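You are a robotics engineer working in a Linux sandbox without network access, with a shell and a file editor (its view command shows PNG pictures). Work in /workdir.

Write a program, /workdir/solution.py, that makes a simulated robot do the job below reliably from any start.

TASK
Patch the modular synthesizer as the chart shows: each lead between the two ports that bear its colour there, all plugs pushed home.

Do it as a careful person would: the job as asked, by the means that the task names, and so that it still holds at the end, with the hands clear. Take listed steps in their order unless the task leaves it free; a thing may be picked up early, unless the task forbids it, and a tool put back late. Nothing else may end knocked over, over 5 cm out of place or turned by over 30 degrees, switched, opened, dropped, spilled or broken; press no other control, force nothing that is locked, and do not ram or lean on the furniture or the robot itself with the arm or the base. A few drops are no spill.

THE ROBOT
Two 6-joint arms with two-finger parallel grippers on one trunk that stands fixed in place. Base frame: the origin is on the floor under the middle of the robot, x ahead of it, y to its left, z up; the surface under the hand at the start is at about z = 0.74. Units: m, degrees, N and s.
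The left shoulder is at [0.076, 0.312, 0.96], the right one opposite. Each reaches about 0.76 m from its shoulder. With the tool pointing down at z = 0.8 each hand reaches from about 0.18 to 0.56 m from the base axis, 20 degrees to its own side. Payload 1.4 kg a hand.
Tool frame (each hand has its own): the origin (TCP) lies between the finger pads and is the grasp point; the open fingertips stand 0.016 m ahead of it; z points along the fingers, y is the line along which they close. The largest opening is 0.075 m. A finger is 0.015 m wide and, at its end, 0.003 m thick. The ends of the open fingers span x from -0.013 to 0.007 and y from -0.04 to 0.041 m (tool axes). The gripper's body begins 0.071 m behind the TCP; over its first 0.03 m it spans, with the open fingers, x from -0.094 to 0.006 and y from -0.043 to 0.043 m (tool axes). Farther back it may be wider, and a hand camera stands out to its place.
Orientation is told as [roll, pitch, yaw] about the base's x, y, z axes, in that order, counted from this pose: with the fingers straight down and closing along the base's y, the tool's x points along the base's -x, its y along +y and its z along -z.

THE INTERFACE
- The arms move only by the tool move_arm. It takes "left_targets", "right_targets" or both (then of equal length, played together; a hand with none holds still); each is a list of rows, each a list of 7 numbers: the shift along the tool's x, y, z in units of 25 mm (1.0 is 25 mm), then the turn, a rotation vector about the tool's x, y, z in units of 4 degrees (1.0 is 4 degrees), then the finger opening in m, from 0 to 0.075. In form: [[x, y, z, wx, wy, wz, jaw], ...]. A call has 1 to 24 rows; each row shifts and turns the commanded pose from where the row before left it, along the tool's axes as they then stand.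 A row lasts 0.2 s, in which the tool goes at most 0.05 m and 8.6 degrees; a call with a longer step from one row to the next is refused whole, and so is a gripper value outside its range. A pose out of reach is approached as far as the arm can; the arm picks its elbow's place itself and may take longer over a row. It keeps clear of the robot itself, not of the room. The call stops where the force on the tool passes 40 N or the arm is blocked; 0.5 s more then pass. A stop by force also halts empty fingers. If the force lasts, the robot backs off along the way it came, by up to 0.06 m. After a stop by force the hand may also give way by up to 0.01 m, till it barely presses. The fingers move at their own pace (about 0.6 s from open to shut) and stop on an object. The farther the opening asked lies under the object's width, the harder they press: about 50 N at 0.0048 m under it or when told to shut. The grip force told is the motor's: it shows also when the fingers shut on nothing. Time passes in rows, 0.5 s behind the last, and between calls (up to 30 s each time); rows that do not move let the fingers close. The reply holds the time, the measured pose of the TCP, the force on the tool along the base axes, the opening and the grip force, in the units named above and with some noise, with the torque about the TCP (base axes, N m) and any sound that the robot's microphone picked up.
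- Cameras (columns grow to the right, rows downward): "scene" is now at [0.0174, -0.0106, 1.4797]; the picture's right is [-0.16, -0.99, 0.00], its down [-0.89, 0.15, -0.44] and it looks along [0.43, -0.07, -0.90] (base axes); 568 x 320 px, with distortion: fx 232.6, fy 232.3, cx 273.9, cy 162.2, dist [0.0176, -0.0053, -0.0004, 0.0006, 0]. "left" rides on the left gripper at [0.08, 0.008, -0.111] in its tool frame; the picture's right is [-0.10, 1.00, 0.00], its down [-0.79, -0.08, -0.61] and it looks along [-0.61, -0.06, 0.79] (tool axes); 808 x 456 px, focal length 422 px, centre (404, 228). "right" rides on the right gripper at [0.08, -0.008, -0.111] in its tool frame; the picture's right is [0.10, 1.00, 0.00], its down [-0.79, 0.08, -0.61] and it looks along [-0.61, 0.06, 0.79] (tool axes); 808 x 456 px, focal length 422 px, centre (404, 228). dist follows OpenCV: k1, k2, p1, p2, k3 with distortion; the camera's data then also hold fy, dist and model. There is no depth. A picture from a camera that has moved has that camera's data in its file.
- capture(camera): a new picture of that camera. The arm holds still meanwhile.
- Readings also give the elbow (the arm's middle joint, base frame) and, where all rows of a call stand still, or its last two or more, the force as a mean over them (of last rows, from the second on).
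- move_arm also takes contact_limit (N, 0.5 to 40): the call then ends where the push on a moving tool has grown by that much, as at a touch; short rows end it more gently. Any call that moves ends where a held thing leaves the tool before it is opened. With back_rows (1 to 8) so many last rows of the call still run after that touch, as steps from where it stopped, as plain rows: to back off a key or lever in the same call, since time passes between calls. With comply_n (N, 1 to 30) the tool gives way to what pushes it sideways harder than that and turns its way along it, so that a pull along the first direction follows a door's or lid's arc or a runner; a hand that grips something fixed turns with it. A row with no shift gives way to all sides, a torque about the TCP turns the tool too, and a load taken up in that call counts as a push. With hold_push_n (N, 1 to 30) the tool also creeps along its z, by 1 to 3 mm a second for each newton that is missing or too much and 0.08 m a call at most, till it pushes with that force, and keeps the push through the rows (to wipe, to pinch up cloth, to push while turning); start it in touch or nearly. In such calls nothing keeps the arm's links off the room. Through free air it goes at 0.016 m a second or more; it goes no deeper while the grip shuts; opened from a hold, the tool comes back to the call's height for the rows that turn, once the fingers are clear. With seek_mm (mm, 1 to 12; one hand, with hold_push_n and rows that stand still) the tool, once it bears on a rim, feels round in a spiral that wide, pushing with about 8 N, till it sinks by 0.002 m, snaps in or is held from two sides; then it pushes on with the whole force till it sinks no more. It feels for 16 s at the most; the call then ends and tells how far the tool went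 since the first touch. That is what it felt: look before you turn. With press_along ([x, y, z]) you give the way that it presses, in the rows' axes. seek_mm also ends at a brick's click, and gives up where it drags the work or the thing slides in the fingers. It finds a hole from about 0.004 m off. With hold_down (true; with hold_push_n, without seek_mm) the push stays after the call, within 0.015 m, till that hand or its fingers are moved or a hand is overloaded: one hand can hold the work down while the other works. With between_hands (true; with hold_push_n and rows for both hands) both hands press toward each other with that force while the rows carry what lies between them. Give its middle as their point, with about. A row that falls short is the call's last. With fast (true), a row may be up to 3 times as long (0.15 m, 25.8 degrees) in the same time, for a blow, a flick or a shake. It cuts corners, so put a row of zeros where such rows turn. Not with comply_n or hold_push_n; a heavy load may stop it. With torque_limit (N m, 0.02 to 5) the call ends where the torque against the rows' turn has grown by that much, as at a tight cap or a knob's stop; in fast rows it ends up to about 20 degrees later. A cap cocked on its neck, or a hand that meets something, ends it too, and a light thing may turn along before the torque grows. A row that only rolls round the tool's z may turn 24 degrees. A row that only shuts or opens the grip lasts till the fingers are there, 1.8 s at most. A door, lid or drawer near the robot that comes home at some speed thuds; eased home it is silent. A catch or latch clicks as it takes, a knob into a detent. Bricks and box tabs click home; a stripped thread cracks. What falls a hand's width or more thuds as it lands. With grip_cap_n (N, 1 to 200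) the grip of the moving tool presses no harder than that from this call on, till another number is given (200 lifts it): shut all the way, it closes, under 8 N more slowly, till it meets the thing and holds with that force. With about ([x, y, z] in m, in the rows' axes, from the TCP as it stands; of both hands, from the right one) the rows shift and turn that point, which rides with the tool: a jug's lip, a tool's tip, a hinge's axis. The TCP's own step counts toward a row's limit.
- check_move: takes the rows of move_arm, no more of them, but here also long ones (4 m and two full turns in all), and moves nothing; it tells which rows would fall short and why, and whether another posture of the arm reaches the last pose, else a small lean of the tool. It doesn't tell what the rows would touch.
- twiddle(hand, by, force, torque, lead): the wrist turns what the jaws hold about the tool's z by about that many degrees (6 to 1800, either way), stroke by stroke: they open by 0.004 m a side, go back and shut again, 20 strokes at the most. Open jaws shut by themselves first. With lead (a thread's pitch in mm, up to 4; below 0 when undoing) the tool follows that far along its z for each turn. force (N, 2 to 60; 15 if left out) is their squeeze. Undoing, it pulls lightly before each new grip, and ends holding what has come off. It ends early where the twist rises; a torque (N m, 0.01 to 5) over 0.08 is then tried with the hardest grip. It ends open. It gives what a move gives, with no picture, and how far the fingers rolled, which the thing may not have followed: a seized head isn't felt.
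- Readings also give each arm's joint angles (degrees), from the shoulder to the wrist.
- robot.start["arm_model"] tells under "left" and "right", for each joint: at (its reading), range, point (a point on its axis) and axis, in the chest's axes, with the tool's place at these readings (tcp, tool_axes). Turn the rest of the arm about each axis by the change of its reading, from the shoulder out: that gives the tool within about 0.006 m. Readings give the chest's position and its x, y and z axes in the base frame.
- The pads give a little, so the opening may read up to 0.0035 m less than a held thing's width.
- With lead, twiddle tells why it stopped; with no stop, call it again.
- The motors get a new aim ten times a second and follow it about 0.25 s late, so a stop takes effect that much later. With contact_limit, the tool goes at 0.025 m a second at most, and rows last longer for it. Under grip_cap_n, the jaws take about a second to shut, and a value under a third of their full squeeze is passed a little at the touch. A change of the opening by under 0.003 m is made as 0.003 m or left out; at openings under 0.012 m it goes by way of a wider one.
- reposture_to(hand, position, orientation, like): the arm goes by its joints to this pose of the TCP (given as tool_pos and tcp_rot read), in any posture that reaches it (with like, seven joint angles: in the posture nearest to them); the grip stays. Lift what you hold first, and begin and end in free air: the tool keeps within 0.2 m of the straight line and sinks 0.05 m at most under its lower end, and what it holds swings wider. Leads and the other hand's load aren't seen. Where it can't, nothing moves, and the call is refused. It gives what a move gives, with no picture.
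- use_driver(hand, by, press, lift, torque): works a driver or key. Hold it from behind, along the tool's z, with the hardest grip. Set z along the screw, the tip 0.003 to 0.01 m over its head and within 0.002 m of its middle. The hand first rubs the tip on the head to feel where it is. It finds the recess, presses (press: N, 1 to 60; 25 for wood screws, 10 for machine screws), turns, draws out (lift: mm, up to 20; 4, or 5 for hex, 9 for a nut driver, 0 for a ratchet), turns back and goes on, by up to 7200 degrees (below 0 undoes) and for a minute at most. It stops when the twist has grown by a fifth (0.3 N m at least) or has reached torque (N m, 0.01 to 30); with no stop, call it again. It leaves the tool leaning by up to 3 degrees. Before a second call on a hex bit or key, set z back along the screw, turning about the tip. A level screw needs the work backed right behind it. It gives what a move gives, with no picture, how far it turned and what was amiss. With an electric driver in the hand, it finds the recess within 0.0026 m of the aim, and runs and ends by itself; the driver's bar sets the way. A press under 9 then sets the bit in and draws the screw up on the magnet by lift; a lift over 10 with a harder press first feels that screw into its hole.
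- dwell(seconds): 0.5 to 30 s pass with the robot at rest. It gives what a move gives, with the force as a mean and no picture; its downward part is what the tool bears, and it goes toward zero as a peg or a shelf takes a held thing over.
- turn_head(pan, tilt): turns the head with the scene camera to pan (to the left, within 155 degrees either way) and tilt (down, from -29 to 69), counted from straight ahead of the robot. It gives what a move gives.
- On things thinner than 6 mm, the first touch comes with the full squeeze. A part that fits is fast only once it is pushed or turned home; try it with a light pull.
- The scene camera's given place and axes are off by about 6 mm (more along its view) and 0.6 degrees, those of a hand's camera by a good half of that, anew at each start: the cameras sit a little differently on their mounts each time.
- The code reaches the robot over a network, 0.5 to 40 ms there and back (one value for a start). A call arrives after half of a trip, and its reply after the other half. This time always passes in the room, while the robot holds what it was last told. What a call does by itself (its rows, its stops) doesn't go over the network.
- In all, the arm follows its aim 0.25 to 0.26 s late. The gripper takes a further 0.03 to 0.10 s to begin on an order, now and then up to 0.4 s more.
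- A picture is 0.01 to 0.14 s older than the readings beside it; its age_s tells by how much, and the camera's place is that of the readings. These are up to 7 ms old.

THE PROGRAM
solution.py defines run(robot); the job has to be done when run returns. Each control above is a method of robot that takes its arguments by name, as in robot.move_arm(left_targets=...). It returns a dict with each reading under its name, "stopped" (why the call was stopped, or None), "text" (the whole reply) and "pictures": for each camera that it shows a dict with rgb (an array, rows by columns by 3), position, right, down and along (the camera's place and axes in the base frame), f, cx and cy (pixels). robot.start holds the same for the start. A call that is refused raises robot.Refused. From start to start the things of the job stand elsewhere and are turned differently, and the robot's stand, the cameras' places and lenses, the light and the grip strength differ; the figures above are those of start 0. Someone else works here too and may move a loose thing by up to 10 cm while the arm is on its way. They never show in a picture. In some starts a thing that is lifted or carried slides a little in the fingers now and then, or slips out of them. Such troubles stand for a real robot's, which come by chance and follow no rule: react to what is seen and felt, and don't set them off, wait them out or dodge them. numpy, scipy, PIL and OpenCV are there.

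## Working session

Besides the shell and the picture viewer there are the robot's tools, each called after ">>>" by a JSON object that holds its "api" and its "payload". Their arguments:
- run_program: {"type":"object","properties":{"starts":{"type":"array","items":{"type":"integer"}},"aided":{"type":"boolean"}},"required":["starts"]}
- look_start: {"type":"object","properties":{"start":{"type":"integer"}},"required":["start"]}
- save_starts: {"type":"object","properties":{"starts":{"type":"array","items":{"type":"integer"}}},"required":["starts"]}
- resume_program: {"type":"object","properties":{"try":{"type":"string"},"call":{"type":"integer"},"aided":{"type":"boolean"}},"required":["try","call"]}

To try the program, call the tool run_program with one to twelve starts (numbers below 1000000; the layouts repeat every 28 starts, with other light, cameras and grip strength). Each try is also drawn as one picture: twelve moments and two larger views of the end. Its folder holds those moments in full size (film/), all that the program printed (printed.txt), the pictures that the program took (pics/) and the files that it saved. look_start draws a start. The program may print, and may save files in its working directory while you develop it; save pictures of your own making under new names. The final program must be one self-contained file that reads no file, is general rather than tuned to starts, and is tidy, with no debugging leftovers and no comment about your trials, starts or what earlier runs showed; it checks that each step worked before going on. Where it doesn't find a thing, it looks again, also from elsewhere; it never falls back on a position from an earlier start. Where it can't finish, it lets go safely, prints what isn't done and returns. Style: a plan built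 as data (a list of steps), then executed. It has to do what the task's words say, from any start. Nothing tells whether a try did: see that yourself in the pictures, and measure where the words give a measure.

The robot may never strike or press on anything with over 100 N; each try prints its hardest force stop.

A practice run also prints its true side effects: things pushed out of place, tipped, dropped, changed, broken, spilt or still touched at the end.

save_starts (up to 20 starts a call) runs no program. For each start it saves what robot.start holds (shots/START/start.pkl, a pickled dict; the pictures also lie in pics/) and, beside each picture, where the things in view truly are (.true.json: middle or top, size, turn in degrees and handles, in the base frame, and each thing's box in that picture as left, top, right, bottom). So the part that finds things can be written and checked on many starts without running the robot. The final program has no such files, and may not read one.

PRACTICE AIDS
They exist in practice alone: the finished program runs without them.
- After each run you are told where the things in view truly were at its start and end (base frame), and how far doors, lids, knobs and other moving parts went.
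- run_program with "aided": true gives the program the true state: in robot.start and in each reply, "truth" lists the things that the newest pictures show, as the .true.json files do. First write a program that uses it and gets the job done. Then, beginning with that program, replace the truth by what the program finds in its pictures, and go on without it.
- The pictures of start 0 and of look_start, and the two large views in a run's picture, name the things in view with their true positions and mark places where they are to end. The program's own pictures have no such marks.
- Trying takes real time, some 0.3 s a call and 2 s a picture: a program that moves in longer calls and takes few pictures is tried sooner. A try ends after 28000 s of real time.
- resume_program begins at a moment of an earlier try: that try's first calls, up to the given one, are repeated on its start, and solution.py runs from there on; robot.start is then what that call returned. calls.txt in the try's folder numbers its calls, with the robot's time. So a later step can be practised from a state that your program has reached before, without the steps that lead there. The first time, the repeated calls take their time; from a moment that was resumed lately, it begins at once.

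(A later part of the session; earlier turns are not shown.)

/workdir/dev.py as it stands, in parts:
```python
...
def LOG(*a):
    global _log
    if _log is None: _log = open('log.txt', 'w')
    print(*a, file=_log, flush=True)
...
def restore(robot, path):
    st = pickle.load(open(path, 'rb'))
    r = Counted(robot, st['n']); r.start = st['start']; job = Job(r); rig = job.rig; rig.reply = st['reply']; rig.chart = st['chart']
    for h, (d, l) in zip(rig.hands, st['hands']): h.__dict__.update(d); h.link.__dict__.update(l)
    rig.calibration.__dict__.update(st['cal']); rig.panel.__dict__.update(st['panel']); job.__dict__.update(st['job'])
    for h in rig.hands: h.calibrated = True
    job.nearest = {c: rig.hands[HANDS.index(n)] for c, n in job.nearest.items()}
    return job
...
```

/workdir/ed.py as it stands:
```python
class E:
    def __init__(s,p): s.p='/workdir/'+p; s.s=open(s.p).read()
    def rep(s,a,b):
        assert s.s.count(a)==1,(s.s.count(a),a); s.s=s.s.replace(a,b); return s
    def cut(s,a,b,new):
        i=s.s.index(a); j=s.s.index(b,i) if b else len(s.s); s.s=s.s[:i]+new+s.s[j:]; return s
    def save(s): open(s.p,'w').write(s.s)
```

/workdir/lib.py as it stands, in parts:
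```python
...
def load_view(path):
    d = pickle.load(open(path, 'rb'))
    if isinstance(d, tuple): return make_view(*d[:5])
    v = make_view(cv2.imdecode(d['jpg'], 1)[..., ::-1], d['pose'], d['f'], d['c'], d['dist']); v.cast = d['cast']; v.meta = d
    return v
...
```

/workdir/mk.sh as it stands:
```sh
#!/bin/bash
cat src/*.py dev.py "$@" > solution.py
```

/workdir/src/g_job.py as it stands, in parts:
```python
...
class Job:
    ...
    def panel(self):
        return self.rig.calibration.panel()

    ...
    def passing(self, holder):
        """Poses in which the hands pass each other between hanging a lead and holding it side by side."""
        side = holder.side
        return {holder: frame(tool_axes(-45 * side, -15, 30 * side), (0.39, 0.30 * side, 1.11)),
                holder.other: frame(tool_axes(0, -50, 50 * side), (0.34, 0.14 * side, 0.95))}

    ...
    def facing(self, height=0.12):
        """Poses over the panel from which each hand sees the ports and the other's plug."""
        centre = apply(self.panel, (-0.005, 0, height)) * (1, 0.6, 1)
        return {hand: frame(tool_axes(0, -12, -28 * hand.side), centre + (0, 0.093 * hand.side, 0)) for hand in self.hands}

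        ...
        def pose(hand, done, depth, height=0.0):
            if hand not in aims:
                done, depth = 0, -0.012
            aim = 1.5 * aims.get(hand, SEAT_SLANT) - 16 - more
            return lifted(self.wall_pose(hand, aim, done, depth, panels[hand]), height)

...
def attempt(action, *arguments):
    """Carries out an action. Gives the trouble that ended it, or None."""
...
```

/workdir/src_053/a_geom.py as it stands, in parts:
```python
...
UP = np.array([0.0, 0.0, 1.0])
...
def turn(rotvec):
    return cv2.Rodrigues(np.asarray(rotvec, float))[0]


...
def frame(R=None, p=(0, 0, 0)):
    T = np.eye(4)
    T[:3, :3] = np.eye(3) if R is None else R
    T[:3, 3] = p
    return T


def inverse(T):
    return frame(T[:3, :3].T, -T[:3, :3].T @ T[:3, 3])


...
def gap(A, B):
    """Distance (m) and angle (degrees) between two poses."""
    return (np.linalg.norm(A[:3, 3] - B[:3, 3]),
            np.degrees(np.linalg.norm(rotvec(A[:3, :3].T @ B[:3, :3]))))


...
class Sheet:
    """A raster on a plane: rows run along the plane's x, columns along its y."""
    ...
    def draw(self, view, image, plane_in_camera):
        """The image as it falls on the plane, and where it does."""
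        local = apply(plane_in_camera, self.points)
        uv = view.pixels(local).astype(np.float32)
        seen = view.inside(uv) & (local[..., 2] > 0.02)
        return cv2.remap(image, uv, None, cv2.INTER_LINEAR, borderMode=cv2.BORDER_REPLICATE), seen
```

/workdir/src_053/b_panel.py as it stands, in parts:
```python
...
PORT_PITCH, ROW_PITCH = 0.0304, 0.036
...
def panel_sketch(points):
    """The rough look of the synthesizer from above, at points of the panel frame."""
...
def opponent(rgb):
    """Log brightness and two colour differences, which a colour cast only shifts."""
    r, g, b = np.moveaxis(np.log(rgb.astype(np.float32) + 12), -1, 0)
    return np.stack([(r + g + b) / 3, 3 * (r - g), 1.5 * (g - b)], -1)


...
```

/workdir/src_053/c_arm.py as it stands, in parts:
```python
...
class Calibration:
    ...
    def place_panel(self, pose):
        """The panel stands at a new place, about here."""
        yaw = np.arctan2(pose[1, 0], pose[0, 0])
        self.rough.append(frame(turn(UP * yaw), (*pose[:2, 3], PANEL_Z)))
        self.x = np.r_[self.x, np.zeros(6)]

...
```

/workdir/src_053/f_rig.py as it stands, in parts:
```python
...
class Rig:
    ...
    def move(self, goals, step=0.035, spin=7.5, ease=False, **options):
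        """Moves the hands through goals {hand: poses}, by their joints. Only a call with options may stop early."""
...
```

```bash
cd /workdir && cat src/c_arm.py | sed -n 85,170p; cat src/b_panel.py | sed -n 1,125p
```

```text
    tips = []
    for side in (-1, 1):
        corner = (FINGER_TIP + (0, opening / 2, 0)) * (1, side, 1)
        expected = views[0].pixels(apply(inverse(camera), corner))
        grid = np.stack(np.meshgrid(np.arange(-32, 32, 0.25), np.arange(-30, 55, 0.25)), -1) + expected
        patch = sample(lightest, grid)
        dark = (patch < (np.percentile(patch[-60:], 15) + np.percentile(patch[:60], 30)) / 2).astype(np.uint8)
        _, labels = cv2.connectedComponents(dark)
        finger = labels == np.bincount(labels[-1], weights=dark[-1]).argmax()
        top = np.flatnonzero(finger.sum(1) >= 8)[0]
        cap = np.flatnonzero(finger[top + 10])
        if top < 4 or not 8 < len(cap) < 60:
            return None
        tips.append((corner, np.array([grid[0, cap, 0].mean(), grid[top, 0, 1]])))
    return tips


def twist_columns(points, pivots, axes):
    """How points move per radian about each axis: shape (points, 3, axes)."""
    return np.cross(axes[None], points[:, None] - pivots[None]).transpose(0, 2, 1)


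def motion_columns(points, pose):
    """How points move with a small shift and turn along the axes of a pose: shape (points, 3, 6)."""
    shifts = np.broadcast_to(pose[:3, :3], (len(points), 3, 3))
    return np.concatenate([shifts, twist_columns(points, np.tile(pose[:3, 3], (3, 1)), pose[:3, :3].T)], 2)


class Calibration:
    """Fits the arms' joint offsets, seats and camera mounts, and the panel's pose, to all sightings of the panel."""
    ARM_SPREAD = np.r_[np.radians([0.4, 0.4, 0.4, 3, 3, 3]), [0.003] * 3, np.radians([0.3] * 3),
                       [0.002] * 3, np.radians([0.6] * 3)]
    PANEL_SPREAD = np.r_[0.008, 0.008, 0.0005, np.radians([0.1, 0.1, 2])]

    def __init__(self, linkages):
        self.linkages = linkages
        self.sightings, self.tips = [], {hand: [] for hand in HANDS}
        self.rough, self.x = [], np.zeros(36)

    def place_panel(self, pose):
        """The panel stands at a new place, about here."""
        yaw = np.arctan2(pose[1, 0], pose[0, 0])
        self.rough.append(frame(turn(UP * yaw), (*pose[:2, 3], PANEL_Z)))
        self.x = np.r_[self.x, np.zeros(6)]

    def panel(self, k=-1):
        return self.rough[k] @ nudge(self.x[36:].reshape(-1, 6)[k])

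    def add(self, hand, q, in_camera, places):
        values, vectors = np.linalg.eigh(np.cov(places[:, :2].T))
        spokes = np.c_[(vectors * np.sqrt(2 * np.abs(values))).T, [0, 0]]
        points = places.mean(0) + np.vstack([spokes, -spokes])
        self.sightings.append((hand, q + self.linkages[hand].sag(q), len(self.rough) - 1,
                               points, apply(in_camera, points)))

    def equations(self):
        """Weighted linear equations (A, b) for a correction of all unknowns."""
        for hand, q, k, points, seen in self.sightings:
            link, first = self.linkages[hand], 18 * HANDS.index(hand)
            tool, pivots, axes = link.chain(q + link.offsets, link.seat())
            camera = tool @ link.camera_in_tool()
            seen, due = apply(camera, seen), apply(self.panel(k), points)
            A = np.zeros((len(points), 3, len(self.x)))
            A[..., first:first + 18] = np.concatenate([twist_columns(seen, pivots, axes), motion_columns(seen, camera),
                                                       motion_columns(seen, frame(p=link.pivots[0]))], 2)
            A[..., 36 + 6 * k:42 + 6 * k] = -motion_columns(due, self.panel(k))
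            scale = np.hypot(0.001, np.std(due - seen))
            yield A.reshape(-1, len(self.x)) / scale, (due - seen).ravel() / scale
        for hand, tips in self.tips.items():
            camera, first = self.linkages[hand].camera_in_tool(), 18 * HANDS.index(hand) + 6
            for corner, ray in tips:
                local = apply(inverse(camera), corner)
                across = np.c_[np.eye(2), -ray] / 0.0002
                A = np.zeros((2, len(self.x)))
                A[:, first:first + 6] = across @ motion_columns(local[None], frame())[0]
                yield A, across @ local

    def fit(self, rounds=3):
        weights = 1 / np.r_[self.ARM_SPREAD, self.ARM_SPREAD, np.tile(self.PANEL_SPREAD, len(self.rough))]
        for _ in range(rounds):
            As, bs = zip((np.diag(weights), -self.x * weights), *self.equations())
            A = np.vstack(As)
            self.x = self.x + np.linalg.solve(A.T @ A, A.T @ np.concatenate(bs))
            for hand, own in zip(HANDS, self.x[:36].reshape(2, 3, 6)):
                link = self.linkages[hand]
                link.offsets, link.mount, link.base = own


# ---------------------------------------------------------------- the synthesizer's panel
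# Panel frame: the origin is in the middle of the front row of ports, x to the back, y to the left.

TABLE_Z = 0.74
PANEL_Z = TABLE_Z + 0.048
PORT_PITCH, ROW_PITCH = 0.0304, 0.036
PORTS = {(row, col): np.array([row * ROW_PITCH, (4.5 - col) * PORT_PITCH, 0.0])
         for row in range(2) for col in range(10)}
MODULE_TINTS = np.array([(215, 208, 190), (235, 208, 110), (190, 208, 208), (200, 215, 155), (235, 190, 160)])


def panel_sketch(points):
    """The rough look of the synthesizer from above, at points of the panel frame."""
    x, y = points[..., 0], points[..., 1]
    rgb = np.empty(x.shape + (3,), np.float32)
    rgb[:] = (70, 55, 45)
    face = (x > -0.024) & (x < 0.104) & (abs(y) < 5 * PORT_PITCH)
    rgb[face] = MODULE_TINTS[np.clip((2.5 - y / (2 * PORT_PITCH)).astype(int), 0, 4)][face]
    across = y % PORT_PITCH - PORT_PITCH / 2
    for row, radius in ((0, 0.0057), (ROW_PITCH, 0.0057), (0.075, 0.009)):
        rgb[face & (np.hypot(x - row, across) < radius)] = 55
    return rgb


def opponent(rgb):
    """Log brightness and two colour differences, which a colour cast only shifts."""
    r, g, b = np.moveaxis(np.log(rgb.astype(np.float32) + 12), -1, 0)
    return np.stack([(r + g + b) / 3, 3 * (r - g), 1.5 * (g - b)], -1)


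def find_panel_roughly(view):
    """The best match of the sketch in a picture: (score, panel pose)."""
    sheet = Sheet(0.10, 0.65, -0.42, 0.42, 0.003)
    rgb, _ = sheet.draw(view, view.rgb, inverse(view.pose) @ frame(p=(0, 0, PANEL_Z)))
    look = cv2.GaussianBlur(opponent(rgb), (0, 0), 1.0)
    stamp = Sheet(-0.029, 0.109, -0.162, 0.162, sheet.pitch)
    sketch = cv2.GaussianBlur(opponent(panel_sketch(stamp.points)), (0, 0), 1.0)
    best = (-1.0, None)
    for yaw in np.radians(np.arange(-45, 46, 3)):
        spin = frame(turn(UP * yaw), (0.37, 0, 0)) @ frame(p=(-0.37, 0, 0))
        cells = (apply(spin, sheet.points)[..., :2] - sheet.origin) / sheet.pitch
        turned = cv2.remap(look, cells[..., ::-1].astype(np.float32), None, cv2.INTER_LINEAR,
                           borderMode=cv2.BORDER_REPLICATE)
        _, score, _, (col, row) = cv2.minMaxLoc(cv2.matchTemplate(turned, sketch, cv2.TM_CCOEFF_NORMED))
        if score > best[0]:
            best = (score, spin @ frame(p=(*(sheet.place((row, col)) - stamp.origin), PANEL_Z)))
    return best


def peak(scores):
    """The highest score of a map and its place to a fraction of a cell; no score on the map's rim."""
    _, top, _, (col, row) = cv2.minMaxLoc(scores)
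    if not (0 < row < scores.shape[0] - 1 and 0 < col < scores.shape[1] - 1):
        return 0.0, np.zeros(2)
    lines = scores[row - 1:row + 2, col], scores[row, col - 1:col + 2]
    return top, np.array([row, col]) + [(a - c) / min(2 * (a - 2 * b + c), -1e-6) for a, b, c in lines]


def fit_plane_pose(view, guess, points, uv, trust):
    """The plane's pose in the camera from its points and their pixels, and which of them agree."""
    def misses(x, keep=slice(None)):
        return view.pixels(apply(guess @ nudge(x), points[keep])) - uv[keep]

    def solve(keep):
        return least_squares(lambda x: np.r_[misses(x, keep).ravel(), x[:3] * 30, x[3:] * trust], np.zeros(6),
                             loss='soft_l1', f_scale=0.4, x_scale=[0.01] * 3 + [0.05] * 3).x

    keep = np.linalg.norm(misses(solve(slice(None))), axis=1) < 2.0
    if keep.sum() >= 4:
        x = solve(keep)
        return guess @ nudge(x), np.linalg.norm(misses(x), axis=1) < 1.2
    return guess, keep


class Panel:
    """Follows the panel in the hand cameras' pictures, by its ports and by the print learnt from a clear view."""

    def __init__(self):
        self.sheet = Sheet(-0.055, 0.130, -0.185, 0.185, 0.0005)
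        ring = np.min([np.hypot(*np.moveaxis(self.sheet.points[..., :2] - p[:2], -1, 0)) for p in PORTS.values()], 0)
        self.face = cv2.GaussianBlur(np.where(ring < 0.0057, 60, 200).astype(np.float32), (0, 0), 1.2)
        self.marks = [(p[:2], (0.008, 0.008)) for p in PORTS.values()]
        self.learnt = False

    def learn(self, view, in_camera):
        self.face = self.sheet.draw(view, view.gray, in_camera)[0]
        self.marks += [(p[:2] - (0.0125, 0), (0.005, 0.013)) for p in PORTS.values()]
        self.marks += [(np.array([0.095, p[1]]), (0.005, 0.012)) for p in PORTS.values() if p[0] == 0]
        self.marks += [(np.array([-0.022, k * 2 * PORT_PITCH + PORT_PITCH]), (0.005, 0.011)) for k in range(-2, 2)]
        self.learnt = True

    def match(self, view, in_camera, reach):
        """Marks found within reach of where they are expected: their places and their shifts on the plane."""
        gray, seen = self.sheet.draw(view, view.gray, in_camera)
        margin = int(reach / self.sheet.pitch)
        places, shifts = [], []
        for centre, half in self.marks:
            (r0, c0), (r1, c1) = self.sheet.index(centre - half), self.sheet.index(centre + half) + 1
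            if not seen[r0:r1, c0:c1].all():
                continue
            window = gray[r0 - margin:r1 + margin, c0 - margin:c1 + margin]
            score, at = peak(cv2.matchTemplate(window, self.face[r0:r1, c0:c1], cv2.TM_CCOEFF_NORMED))
            if score > (0.7 if self.learnt else 0.55):
                places.append([*centre, 0])
                shifts.append([*((at - margin) * self.sheet.pitch), 0])
        return np.array(places).reshape(-1, 3), np.array(shifts).reshape(-1, 3)

    def locate(self, view, guess, trusted):
        """The panel's pose in the camera and the marks that bear it out; or None. A trusted guess has its tilt right."""
        pose = guess
        for reach in (0.014, 0.006, 0.003):
            places, shifts = self.match(view, pose, reach)
            if len(places) < 7:
                return None
            apart = np.linalg.norm(shifts[:, None] - shifts[None], axis=2)
            alike = apart < 0.002 + 0.08 * np.linalg.norm(places[:, None] - places[None], axis=2)
            keep = alike.mean(1) > 0.6 * alike.mean(1).max()
            places, uv = places[keep], view.pixels(apply(pose, places + shifts))[keep]
            pose, agree = fit_plane_pose(view, guess if trusted else pose, places, uv, 40 if trusted else 6)
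            if agree.sum() < 7:
                return None
        printed = ~np.isin(places[agree, 0], (0, ROW_PITCH))
        return (pose, places[agree]) if printed.sum() >= 3 or not self.learnt else None
```

```bash
cd /workdir && cat > x2.py <<'EOF'

def run(robot):
    job = restore(robot, '/workdir/runs/053_start500040/ck_311_taken.pkl'); rig = job.rig; L, R = job.hands
    true = job.panel.copy(); LOG('TRUE PANEL', np.round(true[:3, 3], 4))
    rig.move({hand: [job.passing(max(job.hands, key=lambda h: h.pose[2, 3]))[hand], job.facing(0.19)[hand]] for hand in job.hands})
    for shift, yaw in (((0, 0.0304), 0), ((0, -0.0608), 0), ((0.036, 0), 0), ((0.03, 0.09), 10), ((-0.07, -0.06), -15), ((0.095, 0), 0)):
        rig.calibration.place_panel(frame(turn(UP * np.radians(yaw)) @ true[:3, :3], true[:3, 3] + (*shift, 0)))
        LOG('SHIFT', shift, yaw)
        LOG(attempt(rig.move, {h: [p] for h, p in job.facing().items()}))
        LOG(attempt(job.measure, 'green', job.hands, (0.003, 0.003, 9), 'x'))
        LOG('ERROR', np.round(gap(job.panel, true), 4))
EOF
./mk.sh x2.py
```

```text
(no output)
```

>>> {"api": "resume_program", "payload": {"try": "053_start500040", "call": 311}}

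```text
start 500040: the program ran to its end; ended at 415 s after 25 calls; force stops 0; side effects: green patch a is still touched; green patch b is still touched; picture: runs/057_start500040/film.png
truly, at the start (base frame, m): red patch lead middle [0.377, 0.273, 0.751]; red plug middle [0.352, 0.178, 0.754], turned 27.0 degrees; red plug middle [0.39, 0.175, 0.754], turned 85.0 degrees; orange patch lead middle [0.45, 0.268, 0.751]; orange plug middle [0.424, 0.173, 0.754], turned 34.0 degrees; orange plug middle [0.462, 0.17, 0.754], turned 157.0 degrees; yellow patch lead middle [0.374, -0.494, 0.751]; yellow plug middle [0.363, -0.396, 0.754], turned 87.0 degrees; yellow plug middle [0.401, -0.399, 0.754], turned 139.0 degrees; green patch lead middle [0.444, -0.5, 0.751]; green plug middle [0.433, -0.402, 0.754], turned 160.0 degrees; green plug middle [0.471, -0.405, 0.754], turned 16.0 degrees; blue patch lead middle [0.306, 0.278, 0.751]; blue plug middle [0.28, 0.183, 0.754], turned 34.0 degrees; blue plug middle [0.318, 0.18, 0.754], turned 46.0 degrees; purple patch lead middle [0.235, -0.482, 0.751]
truly, at the end (base frame, m): red patch lead middle [0.404, -0.001, 0.815]; red plug middle [0.349, 0.027, 0.799], turned 133.0 degrees; red plug middle [0.383, -0.035, 0.799], turned 98.0 degrees; orange patch lead middle [0.413, -0.025, 0.823]; orange plug middle [0.385, 0.025, 0.799], turned 152.0 degrees; orange plug middle [0.346, -0.065, 0.799], turned 88.0 degrees; yellow patch lead middle [0.402, -0.085, 0.823]; yellow plug middle [0.381, -0.096, 0.799], turned 32.0 degrees; yellow plug middle [0.347, -0.034, 0.799], turned 88.0 degrees; green patch lead middle [0.48, -0.071, 0.893]; green plug middle [0.44, -0.151, 0.892], turned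 22.0 degrees; green plug middle [0.435, 0.029, 0.901], turned 81.0 degrees; blue patch lead middle [0.306, 0.278, 0.751]; blue plug middle [0.28, 0.183, 0.755], turned 122.0 degrees; blue plug middle [0.318, 0.18, 0.755], turned 30.0 degrees; purple plug middle [0.224, -0.384, 0.754], turned 69.0 degrees
```

```bash
cd /workdir && grep -v "arrived\|^#\|fit" runs/057_start500040/log.txt | cut -c1-200
```

```text
TRUE PANEL [ 0.3331 -0.1158  0.7881]
SHIFT (0, 0.0304) 0
None
   panel left not found
   panel right not found
   PANEL MOVED [ 0.3338 -0.1155  0.7889]
   panel left 35 [0.4 0.2]
   panel right 26 [0.4 0.1]
   hold left True [11.2 -0.2 18.3] 62.1 [16.4 -1.5] tilt 50.2 
   hold right True [ 7.5  0.1 20.7] 57.0 [14.4  1. ] tilt 45.3 
None
ERROR [0.0004 0.1211]
SHIFT (0, -0.0608) 0
None
   panel left 18 [1.1 0.2]
   panel right not found
   hold left True [11.7 -0.1 19. ] 62.0 [17.1 -1.2] tilt 49.8 
   hold right True [ 7.1  0.  21.3] 56.7 [14.4  1.7] tilt 45.3 
None
ERROR [0.0606 0.0418]
SHIFT (0.036, 0) 0
None
   panel left not found
   panel right not found
   PANEL MOVED [ 0.3325 -0.1164  0.7887]
   panel left 36 [0.3 0.2]
   panel right 21 [1.3 0.3]
   hold left True [10.8 -0.3 18.4] 62.1 [16.1 -1.2] tilt 50.2 
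   hold right True [ 7.9  0.1 20.5] 57.1 [14.6  0.6] tilt 44.9 
None
ERROR [1.000e-04 1.538e-01]
SHIFT (0.03, 0.09) 10
None
   panel left not found
   panel right not found
   PANEL MOVED [ 0.3328 -0.1163  0.7885]
   panel left 39 [0.2 0.1]
   panel right 14 [1.1 0.3]
   hold left True [10.5  0.1 18.8] 62.7 [16.  -0.6] tilt 50.8 
   hold right True [ 7.6  0.  20.8] 56.6 [14.5  0.9] tilt 44.6 
None
ERROR [0.0005 0.3301]
SHIFT (-0.07, -0.06) -15
None
   panel left not found
   panel right not found
   PANEL MOVED [ 0.3338 -0.1155  0.7885]
   panel left 26 [0.5 0.2]
   panel right 25 [0.5 0.1]
   hold left True [10.4 -0.  18.9] 62.5 [16.  -0.6] tilt 50.6 
   hold right True [ 7.7  0.1 21. ] 57.0 [14.7  1.2] tilt 45.3 
None
ERROR [0.0011 0.1068]
SHIFT (0.095, 0) 0
None
   panel left not found
   panel right not found
   PANEL MOVED [ 0.3335 -0.1162  0.787 ]
   panel left 13 [0.5 0.1]
   panel right not found
   hold left True [10.1 -0.2 19.2] 62.5 [15.9 -0.1] tilt 49.9 
   hold right True [ 8.   0.  20.3] 57.0 [14.6  0.4] tilt 44.8 
None
ERROR [0.0007 0.2386]
```

```bash
cd /workdir && sed -n 80,140p src/a_geom.py; cat lib.py; cat show.py | head -40
```

```text
    def frame_mask(self):
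        return np.pad(np.ones(self.size[::-1] - 4, np.float32), 2)

    def pixels(self, local):
        """Pixels of points given in the camera's frame."""
        xy = local[..., :2] / np.maximum(local[..., 2:], 1e-3)
        if self.dist is not None:
            k1, k2, p1, p2, k3 = self.dist
            xy = np.clip(xy, -2, 2)
            x, y = xy[..., 0], xy[..., 1]
            r2 = x * x + y * y
            k = 1 + r2 * (k1 + r2 * (k2 + r2 * k3))
            xy = np.stack([x * k + 2 * p1 * x * y + p2 * (r2 + 2 * x * x),
                           y * k + p1 * (r2 + 2 * y * y) + 2 * p2 * x * y], -1)
        return xy * self.f + self.c

    def project(self, points):
        return self.pixels(apply(inverse(self.pose), points))

    def inside(self, uv, margin=0):
        return np.all((uv >= margin) & (uv <= self.size - 1 - margin), -1)

    def rays(self, uv):
        xy = (np.asarray(uv, float) - self.c) / self.f
        return np.concatenate([xy, np.ones_like(xy[..., :1])], -1) @ self.pose[:3, :3].T

    def on_level(self, uv, z):
        rays = self.rays(uv)
        return self.pose[:3, 3] + rays * (z - self.pose[2, 3]) / rays[..., 2:]


def sample(image, uv):
    """Bilinear values of an image at pixel places of any shape."""
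    flat = np.asarray(uv, np.float32).reshape(-1, 2)
    n = len(flat)
    grid = np.zeros((-(-n // 1024) * 1024, 2), np.float32)
    grid[:n] = flat
    out = cv2.remap(image, grid.reshape(-1, 1024, 2), None, cv2.INTER_LINEAR, borderMode=cv2.BORDER_REPLICATE)
    return out.reshape((-1,) + image.shape[2:])[:n].reshape(np.shape(uv)[:-1] + image.shape[2:])


class Sheet:
    """A raster on a plane: rows run along the plane's x, columns along its y."""

    def __init__(self, x0, x1, y0, y1, pitch):
        self.origin, self.pitch = np.array([x0, y0]), pitch
        x, y = np.meshgrid(np.arange(x0, x1, pitch), np.arange(y0, y1, pitch), indexing='ij')
        self.points = np.stack([x, y, 0 * x], -1).astype(np.float32)

    def index(self, xy):
        return np.round((np.asarray(xy)[..., :2] - self.origin) / self.pitch).astype(int)

    def place(self, index):
        return self.origin + np.asarray(index) * self.pitch

    def draw(self, view, image, plane_in_camera):
        """The image as it falls on the plane, and where it does."""
        local = apply(plane_in_camera, self.points)
        uv = view.pixels(local).astype(np.float32)
        seen = view.inside(uv) & (local[..., 2] > 0.02)
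        return cv2.remap(image, uv, None, cv2.INTER_LINEAR, borderMode=cv2.BORDER_REPLICATE), seen
import glob, pickle
src = ''.join(open(f).read() for f in sorted(glob.glob('/workdir/src/*.py'))) + open('/workdir/dev.py').read()
exec(src)
LOG = print
def KEEP(*a): pass
np.set_printoptions(precision=3, suppress=True, linewidth=170)
class Fake:
    Refused = Exception; start = None
def make_view(rgb, pose, f, c, dist):
    d = dict(rgb=rgb, right=pose[:3, 0], down=pose[:3, 1], along=pose[:3, 2], position=pose[:3, 3], f=f[0], fy=f[1], cx=c[0] + .5, cy=c[1] + .5)
    if dist is not None: d['dist'] = dist
    return View(d)
def load_view(path):
    d = pickle.load(open(path, 'rb'))
    if isinstance(d, tuple): return make_view(*d[:5])
    v = make_view(cv2.imdecode(d['jpg'], 1)[..., ::-1], d['pose'], d['f'], d['c'], d['dist']); v.cast = d['cast']; v.meta = d
    return v
def old_job(s):
    st = pickle.load(open(f'/workdir/runs/024_start{s}/ck_survey.pkl', 'rb')); r = Fake(); r.start = st['start']; job = Job(r); rig = job.rig; rig.reply = st['reply']
    for h in rig.hands: h.link.__dict__.update(st['hands'][h.name][2]); h.commanded = h.told
    rig.calibration.__dict__.update(st['cal']); rig.panel.__dict__.update(st['panel'])
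    v = load_view(f'/workdir/runs/024_start{s}/scene.pkl'); rig.chart = stood_on_table(find_chart(v)[1], v.pose[:3, 3])
    return job
import sys
from lib import *
# show.py RUN GLOB COLS W H SCALE : crops around the first plug
run,pat,cols,W,H,S=sys.argv[1],sys.argv[2],int(sys.argv[3]),int(sys.argv[4]),int(sys.argv[5]),float(sys.argv[6])
fs=sorted(sum([glob.glob(f'runs/{run}/v{p}*.pkl') for p in pat.split(',')],[]))
ims=[]
for f in fs:
    v=load_view(f); pl=v.meta['plugs']
    im=cv2.resize(v.rgb,None,fx=S,fy=S,interpolation=cv2.INTER_CUBIC if S>1 else cv2.INTER_AREA)
    if len(sys.argv)<8:
        for p in pl: draw_plug(v,p,im,S=S)
    c=v.project(middle(pl[0])) if pl else v.size/2
    w,h=int(min(W,808)*S),int(min(H,456)*S)
    x=int(np.clip(c[0]*S-w/2,0,im.shape[1]-w)); y=int(np.clip(c[1]*S-h/2,0,im.shape[0]-h))
    im=im[y:y+h,x:x+w,::-1].copy(); cv2.putText(im,f.split('/')[-1][1:-4]+' '+f.split('/')[1][-3:],(4,14),0,.5,(255,255,255),1)
    ims.append(np.pad(im,((0,2),(0,2),(0,0))))
while len(ims)%cols: ims.append(0*ims[0])
cv2.imwrite('view/a.png',np.vstack([np.hstack(ims[i:i+cols]) for i in range(0,len(ims),cols)]))
```

```bash
cd /workdir && cat > t50.py <<'EOF'
from lib import *
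import sys
def tints(view, in_camera):
    sheet = Sheet(-0.02, 0.1, -0.15, 0.15, 0.003)
    rgb, seen = sheet.draw(view, view.rgb, in_camera)
    look, face = opponent(rgb)[..., 1:], seen & (rgb.max(2) > 0.6 * np.percentile(rgb.max(2)[seen], 80))
    out = []
    for k in (0, -1, 1, -2, 2):
        sk = panel_sketch(sheet.points + (0, 2 * k * PORT_PITCH, 0))
        off = (look - opponent(sk)[..., 1:])[face]
        out.append(np.mean(np.minimum(np.linalg.norm(off - np.median(off, 0), axis=1), 0.5)))
    return np.array(out)
res=[]
fs=[f for p in sys.argv[1:] for f in sorted(glob.glob(f'runs/{p}*/v*.pkl')) if any(t in f for t in ('before','after','seat','_end','_x'))]
for f in fs[::3]:
    v=load_view(f); t=tints(v, inverse(v.pose) @ v.meta['panel']); res.append((t[1:].min()-t[0], t[0], f))
res.sort()
print(len(res)); print(np.percentile([r[0] for r in res],[0,1,5,25,50,100]))
for r in res[:12]: print(round(r[0],3), round(r[1],3), r[2])
EOF
python3 t50.py 053 057 041
```

```text
490
[-0.207  0.087  0.143  0.203  0.22   0.262]
-0.207 0.457 runs/057_start500040/v0320_x_green_right.pkl
-0.151 0.32 runs/057_start500040/v0320_x_green_left+.pkl
0.051 0.236 runs/041_start53019/v0310_seat_green_left.pkl
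0.074 0.199 runs/053_start500039/v0183_seat_orange_right.pkl
0.079 0.211 runs/053_start500041/v0207_seat_orange_right.pkl
0.088 0.212 runs/057_start500040/v0336_x_green_right+.pkl
0.104 0.226 runs/041_start53019/v0262_seat_green_left.pkl
0.106 0.2 runs/053_start500040/v0436_seat_blue_left.pkl
0.115 0.1 runs/053_start500040/v0107_seat_red_right+.pkl
0.116 0.11 runs/041_start219025/v0076_seat_red_right+.pkl
0.12 0.13 runs/041_start42018/v0127_seat_orange_left+.pkl
0.122 0.178 runs/041_start86022/v0244_seat_yellow_right+.pkl
```

```bash
cd /workdir && python3 - <<'EOF'
from ed import E
e = E('src/b_panel.py')
e.rep('''def peak(scores):''', '''def tints_agree(view, in_camera):
    """Whether the modules' tints bear out this pose of the panel. By their print alone they can be mixed up."""
    sheet = Sheet(-0.02, 0.10, -0.15, 0.15, 0.003)
    rgb, seen = sheet.draw(view, view.rgb, in_camera)
    face = seen & (rgb.max(2) > 0.6 * np.percentile(rgb.max(2)[seen], 80))

    def misfit(modules):
        off = (opponent(rgb) - opponent(panel_sketch(sheet.points + (0, 2 * PORT_PITCH * modules, 0))))[face, 1:]
        return np.minimum(np.linalg.norm(off - np.median(off, 0), axis=1), 0.5).mean()

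    return misfit(0) < min(map(misfit, (-2, -1, 1, 2))) + 0.03


def peak(scores):''')
e.rep('''        return (pose, places[agree]) if printed.sum() >= 3 or not self.learnt else None''',
'''        return (pose, places[agree]) if (printed.sum() >= 3 or not self.learnt) and tints_agree(view, pose) else None''')
e.save()
EOF
./mk.sh x2.py
```

```text
(no output)
```

>>> {"api": "resume_program", "payload": {"try": "053_start500040", "call": 311}}

```text
start 500040: the program ran to its end; ended at 416 s after 25 calls; force stops 0; side effects: green patch a is still touched; green patch b is still touched; picture: runs/058_start500040/film.png
truly, at the start (base frame, m): red patch lead middle [0.377, 0.273, 0.751]; red plug middle [0.352, 0.178, 0.754], turned 27.0 degrees; red plug middle [0.39, 0.175, 0.754], turned 85.0 degrees; orange patch lead middle [0.45, 0.268, 0.751]; orange plug middle [0.424, 0.173, 0.754], turned 34.0 degrees; orange plug middle [0.462, 0.17, 0.754], turned 157.0 degrees; yellow patch lead middle [0.374, -0.494, 0.751]; yellow plug middle [0.363, -0.396, 0.754], turned 87.0 degrees; yellow plug middle [0.401, -0.399, 0.754], turned 139.0 degrees; green patch lead middle [0.444, -0.5, 0.751]; green plug middle [0.433, -0.402, 0.754], turned 160.0 degrees; green plug middle [0.471, -0.405, 0.754], turned 16.0 degrees; blue patch lead middle [0.306, 0.278, 0.751]; blue plug middle [0.28, 0.183, 0.754], turned 34.0 degrees; blue plug middle [0.318, 0.18, 0.754], turned 46.0 degrees; purple patch lead middle [0.235, -0.482, 0.751]
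truly, at the end (base frame, m): red patch lead middle [0.404, -0.001, 0.815]; red plug middle [0.349, 0.027, 0.799], turned 133.0 degrees; red plug middle [0.383, -0.035, 0.799], turned 98.0 degrees; orange patch lead middle [0.413, -0.025, 0.823]; orange plug middle [0.385, 0.025, 0.799], turned 152.0 degrees; orange plug middle [0.346, -0.065, 0.799], turned 88.0 degrees; yellow patch lead middle [0.402, -0.085, 0.823]; yellow plug middle [0.381, -0.096, 0.799], turned 32.0 degrees; yellow plug middle [0.347, -0.034, 0.799], turned 88.0 degrees; green patch lead middle [0.48, -0.07, 0.893]; green plug middle [0.44, -0.151, 0.892], turned 22.0 degrees; green plug middle [0.435, 0.03, 0.901], turned 81.0 degrees; blue patch lead middle [0.306, 0.278, 0.751]; blue plug middle [0.28, 0.183, 0.755], turned 122.0 degrees; blue plug middle [0.318, 0.18, 0.755], turned 30.0 degrees; purple plug middle [0.224, -0.384, 0.754], turned 69.0 degrees
```

```bash
cd /workdir && grep "SHIFT\|ERROR" runs/058_start500040/log.txt | cut -c1-200; cp solution.py /tmp/sol_exp.py; ./mk.sh x1.py; for d in runs/0[0-3]* runs/04[0-8]*; do du -sm $d; done | awk '{s+=$1} END{print s" MB"}'; df -h /workdir | tail -1
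```

```text
SHIFT (0, 0.0304) 0
ERROR [0.0007 0.1944]
SHIFT (0, -0.0608) 0
ERROR [0.0007 0.1282]
SHIFT (0.036, 0) 0
ERROR [0.0002 0.1275]
SHIFT (0.03, 0.09) 10
ERROR [0.0004 0.2587]
SHIFT (-0.07, -0.06) -15
ERROR [0.0011 0.1447]
SHIFT (0.095, 0) 0
ERROR [0.0008 0.2978]
7644 MB
/dev/vda        252G   11G   71G  13% /
```

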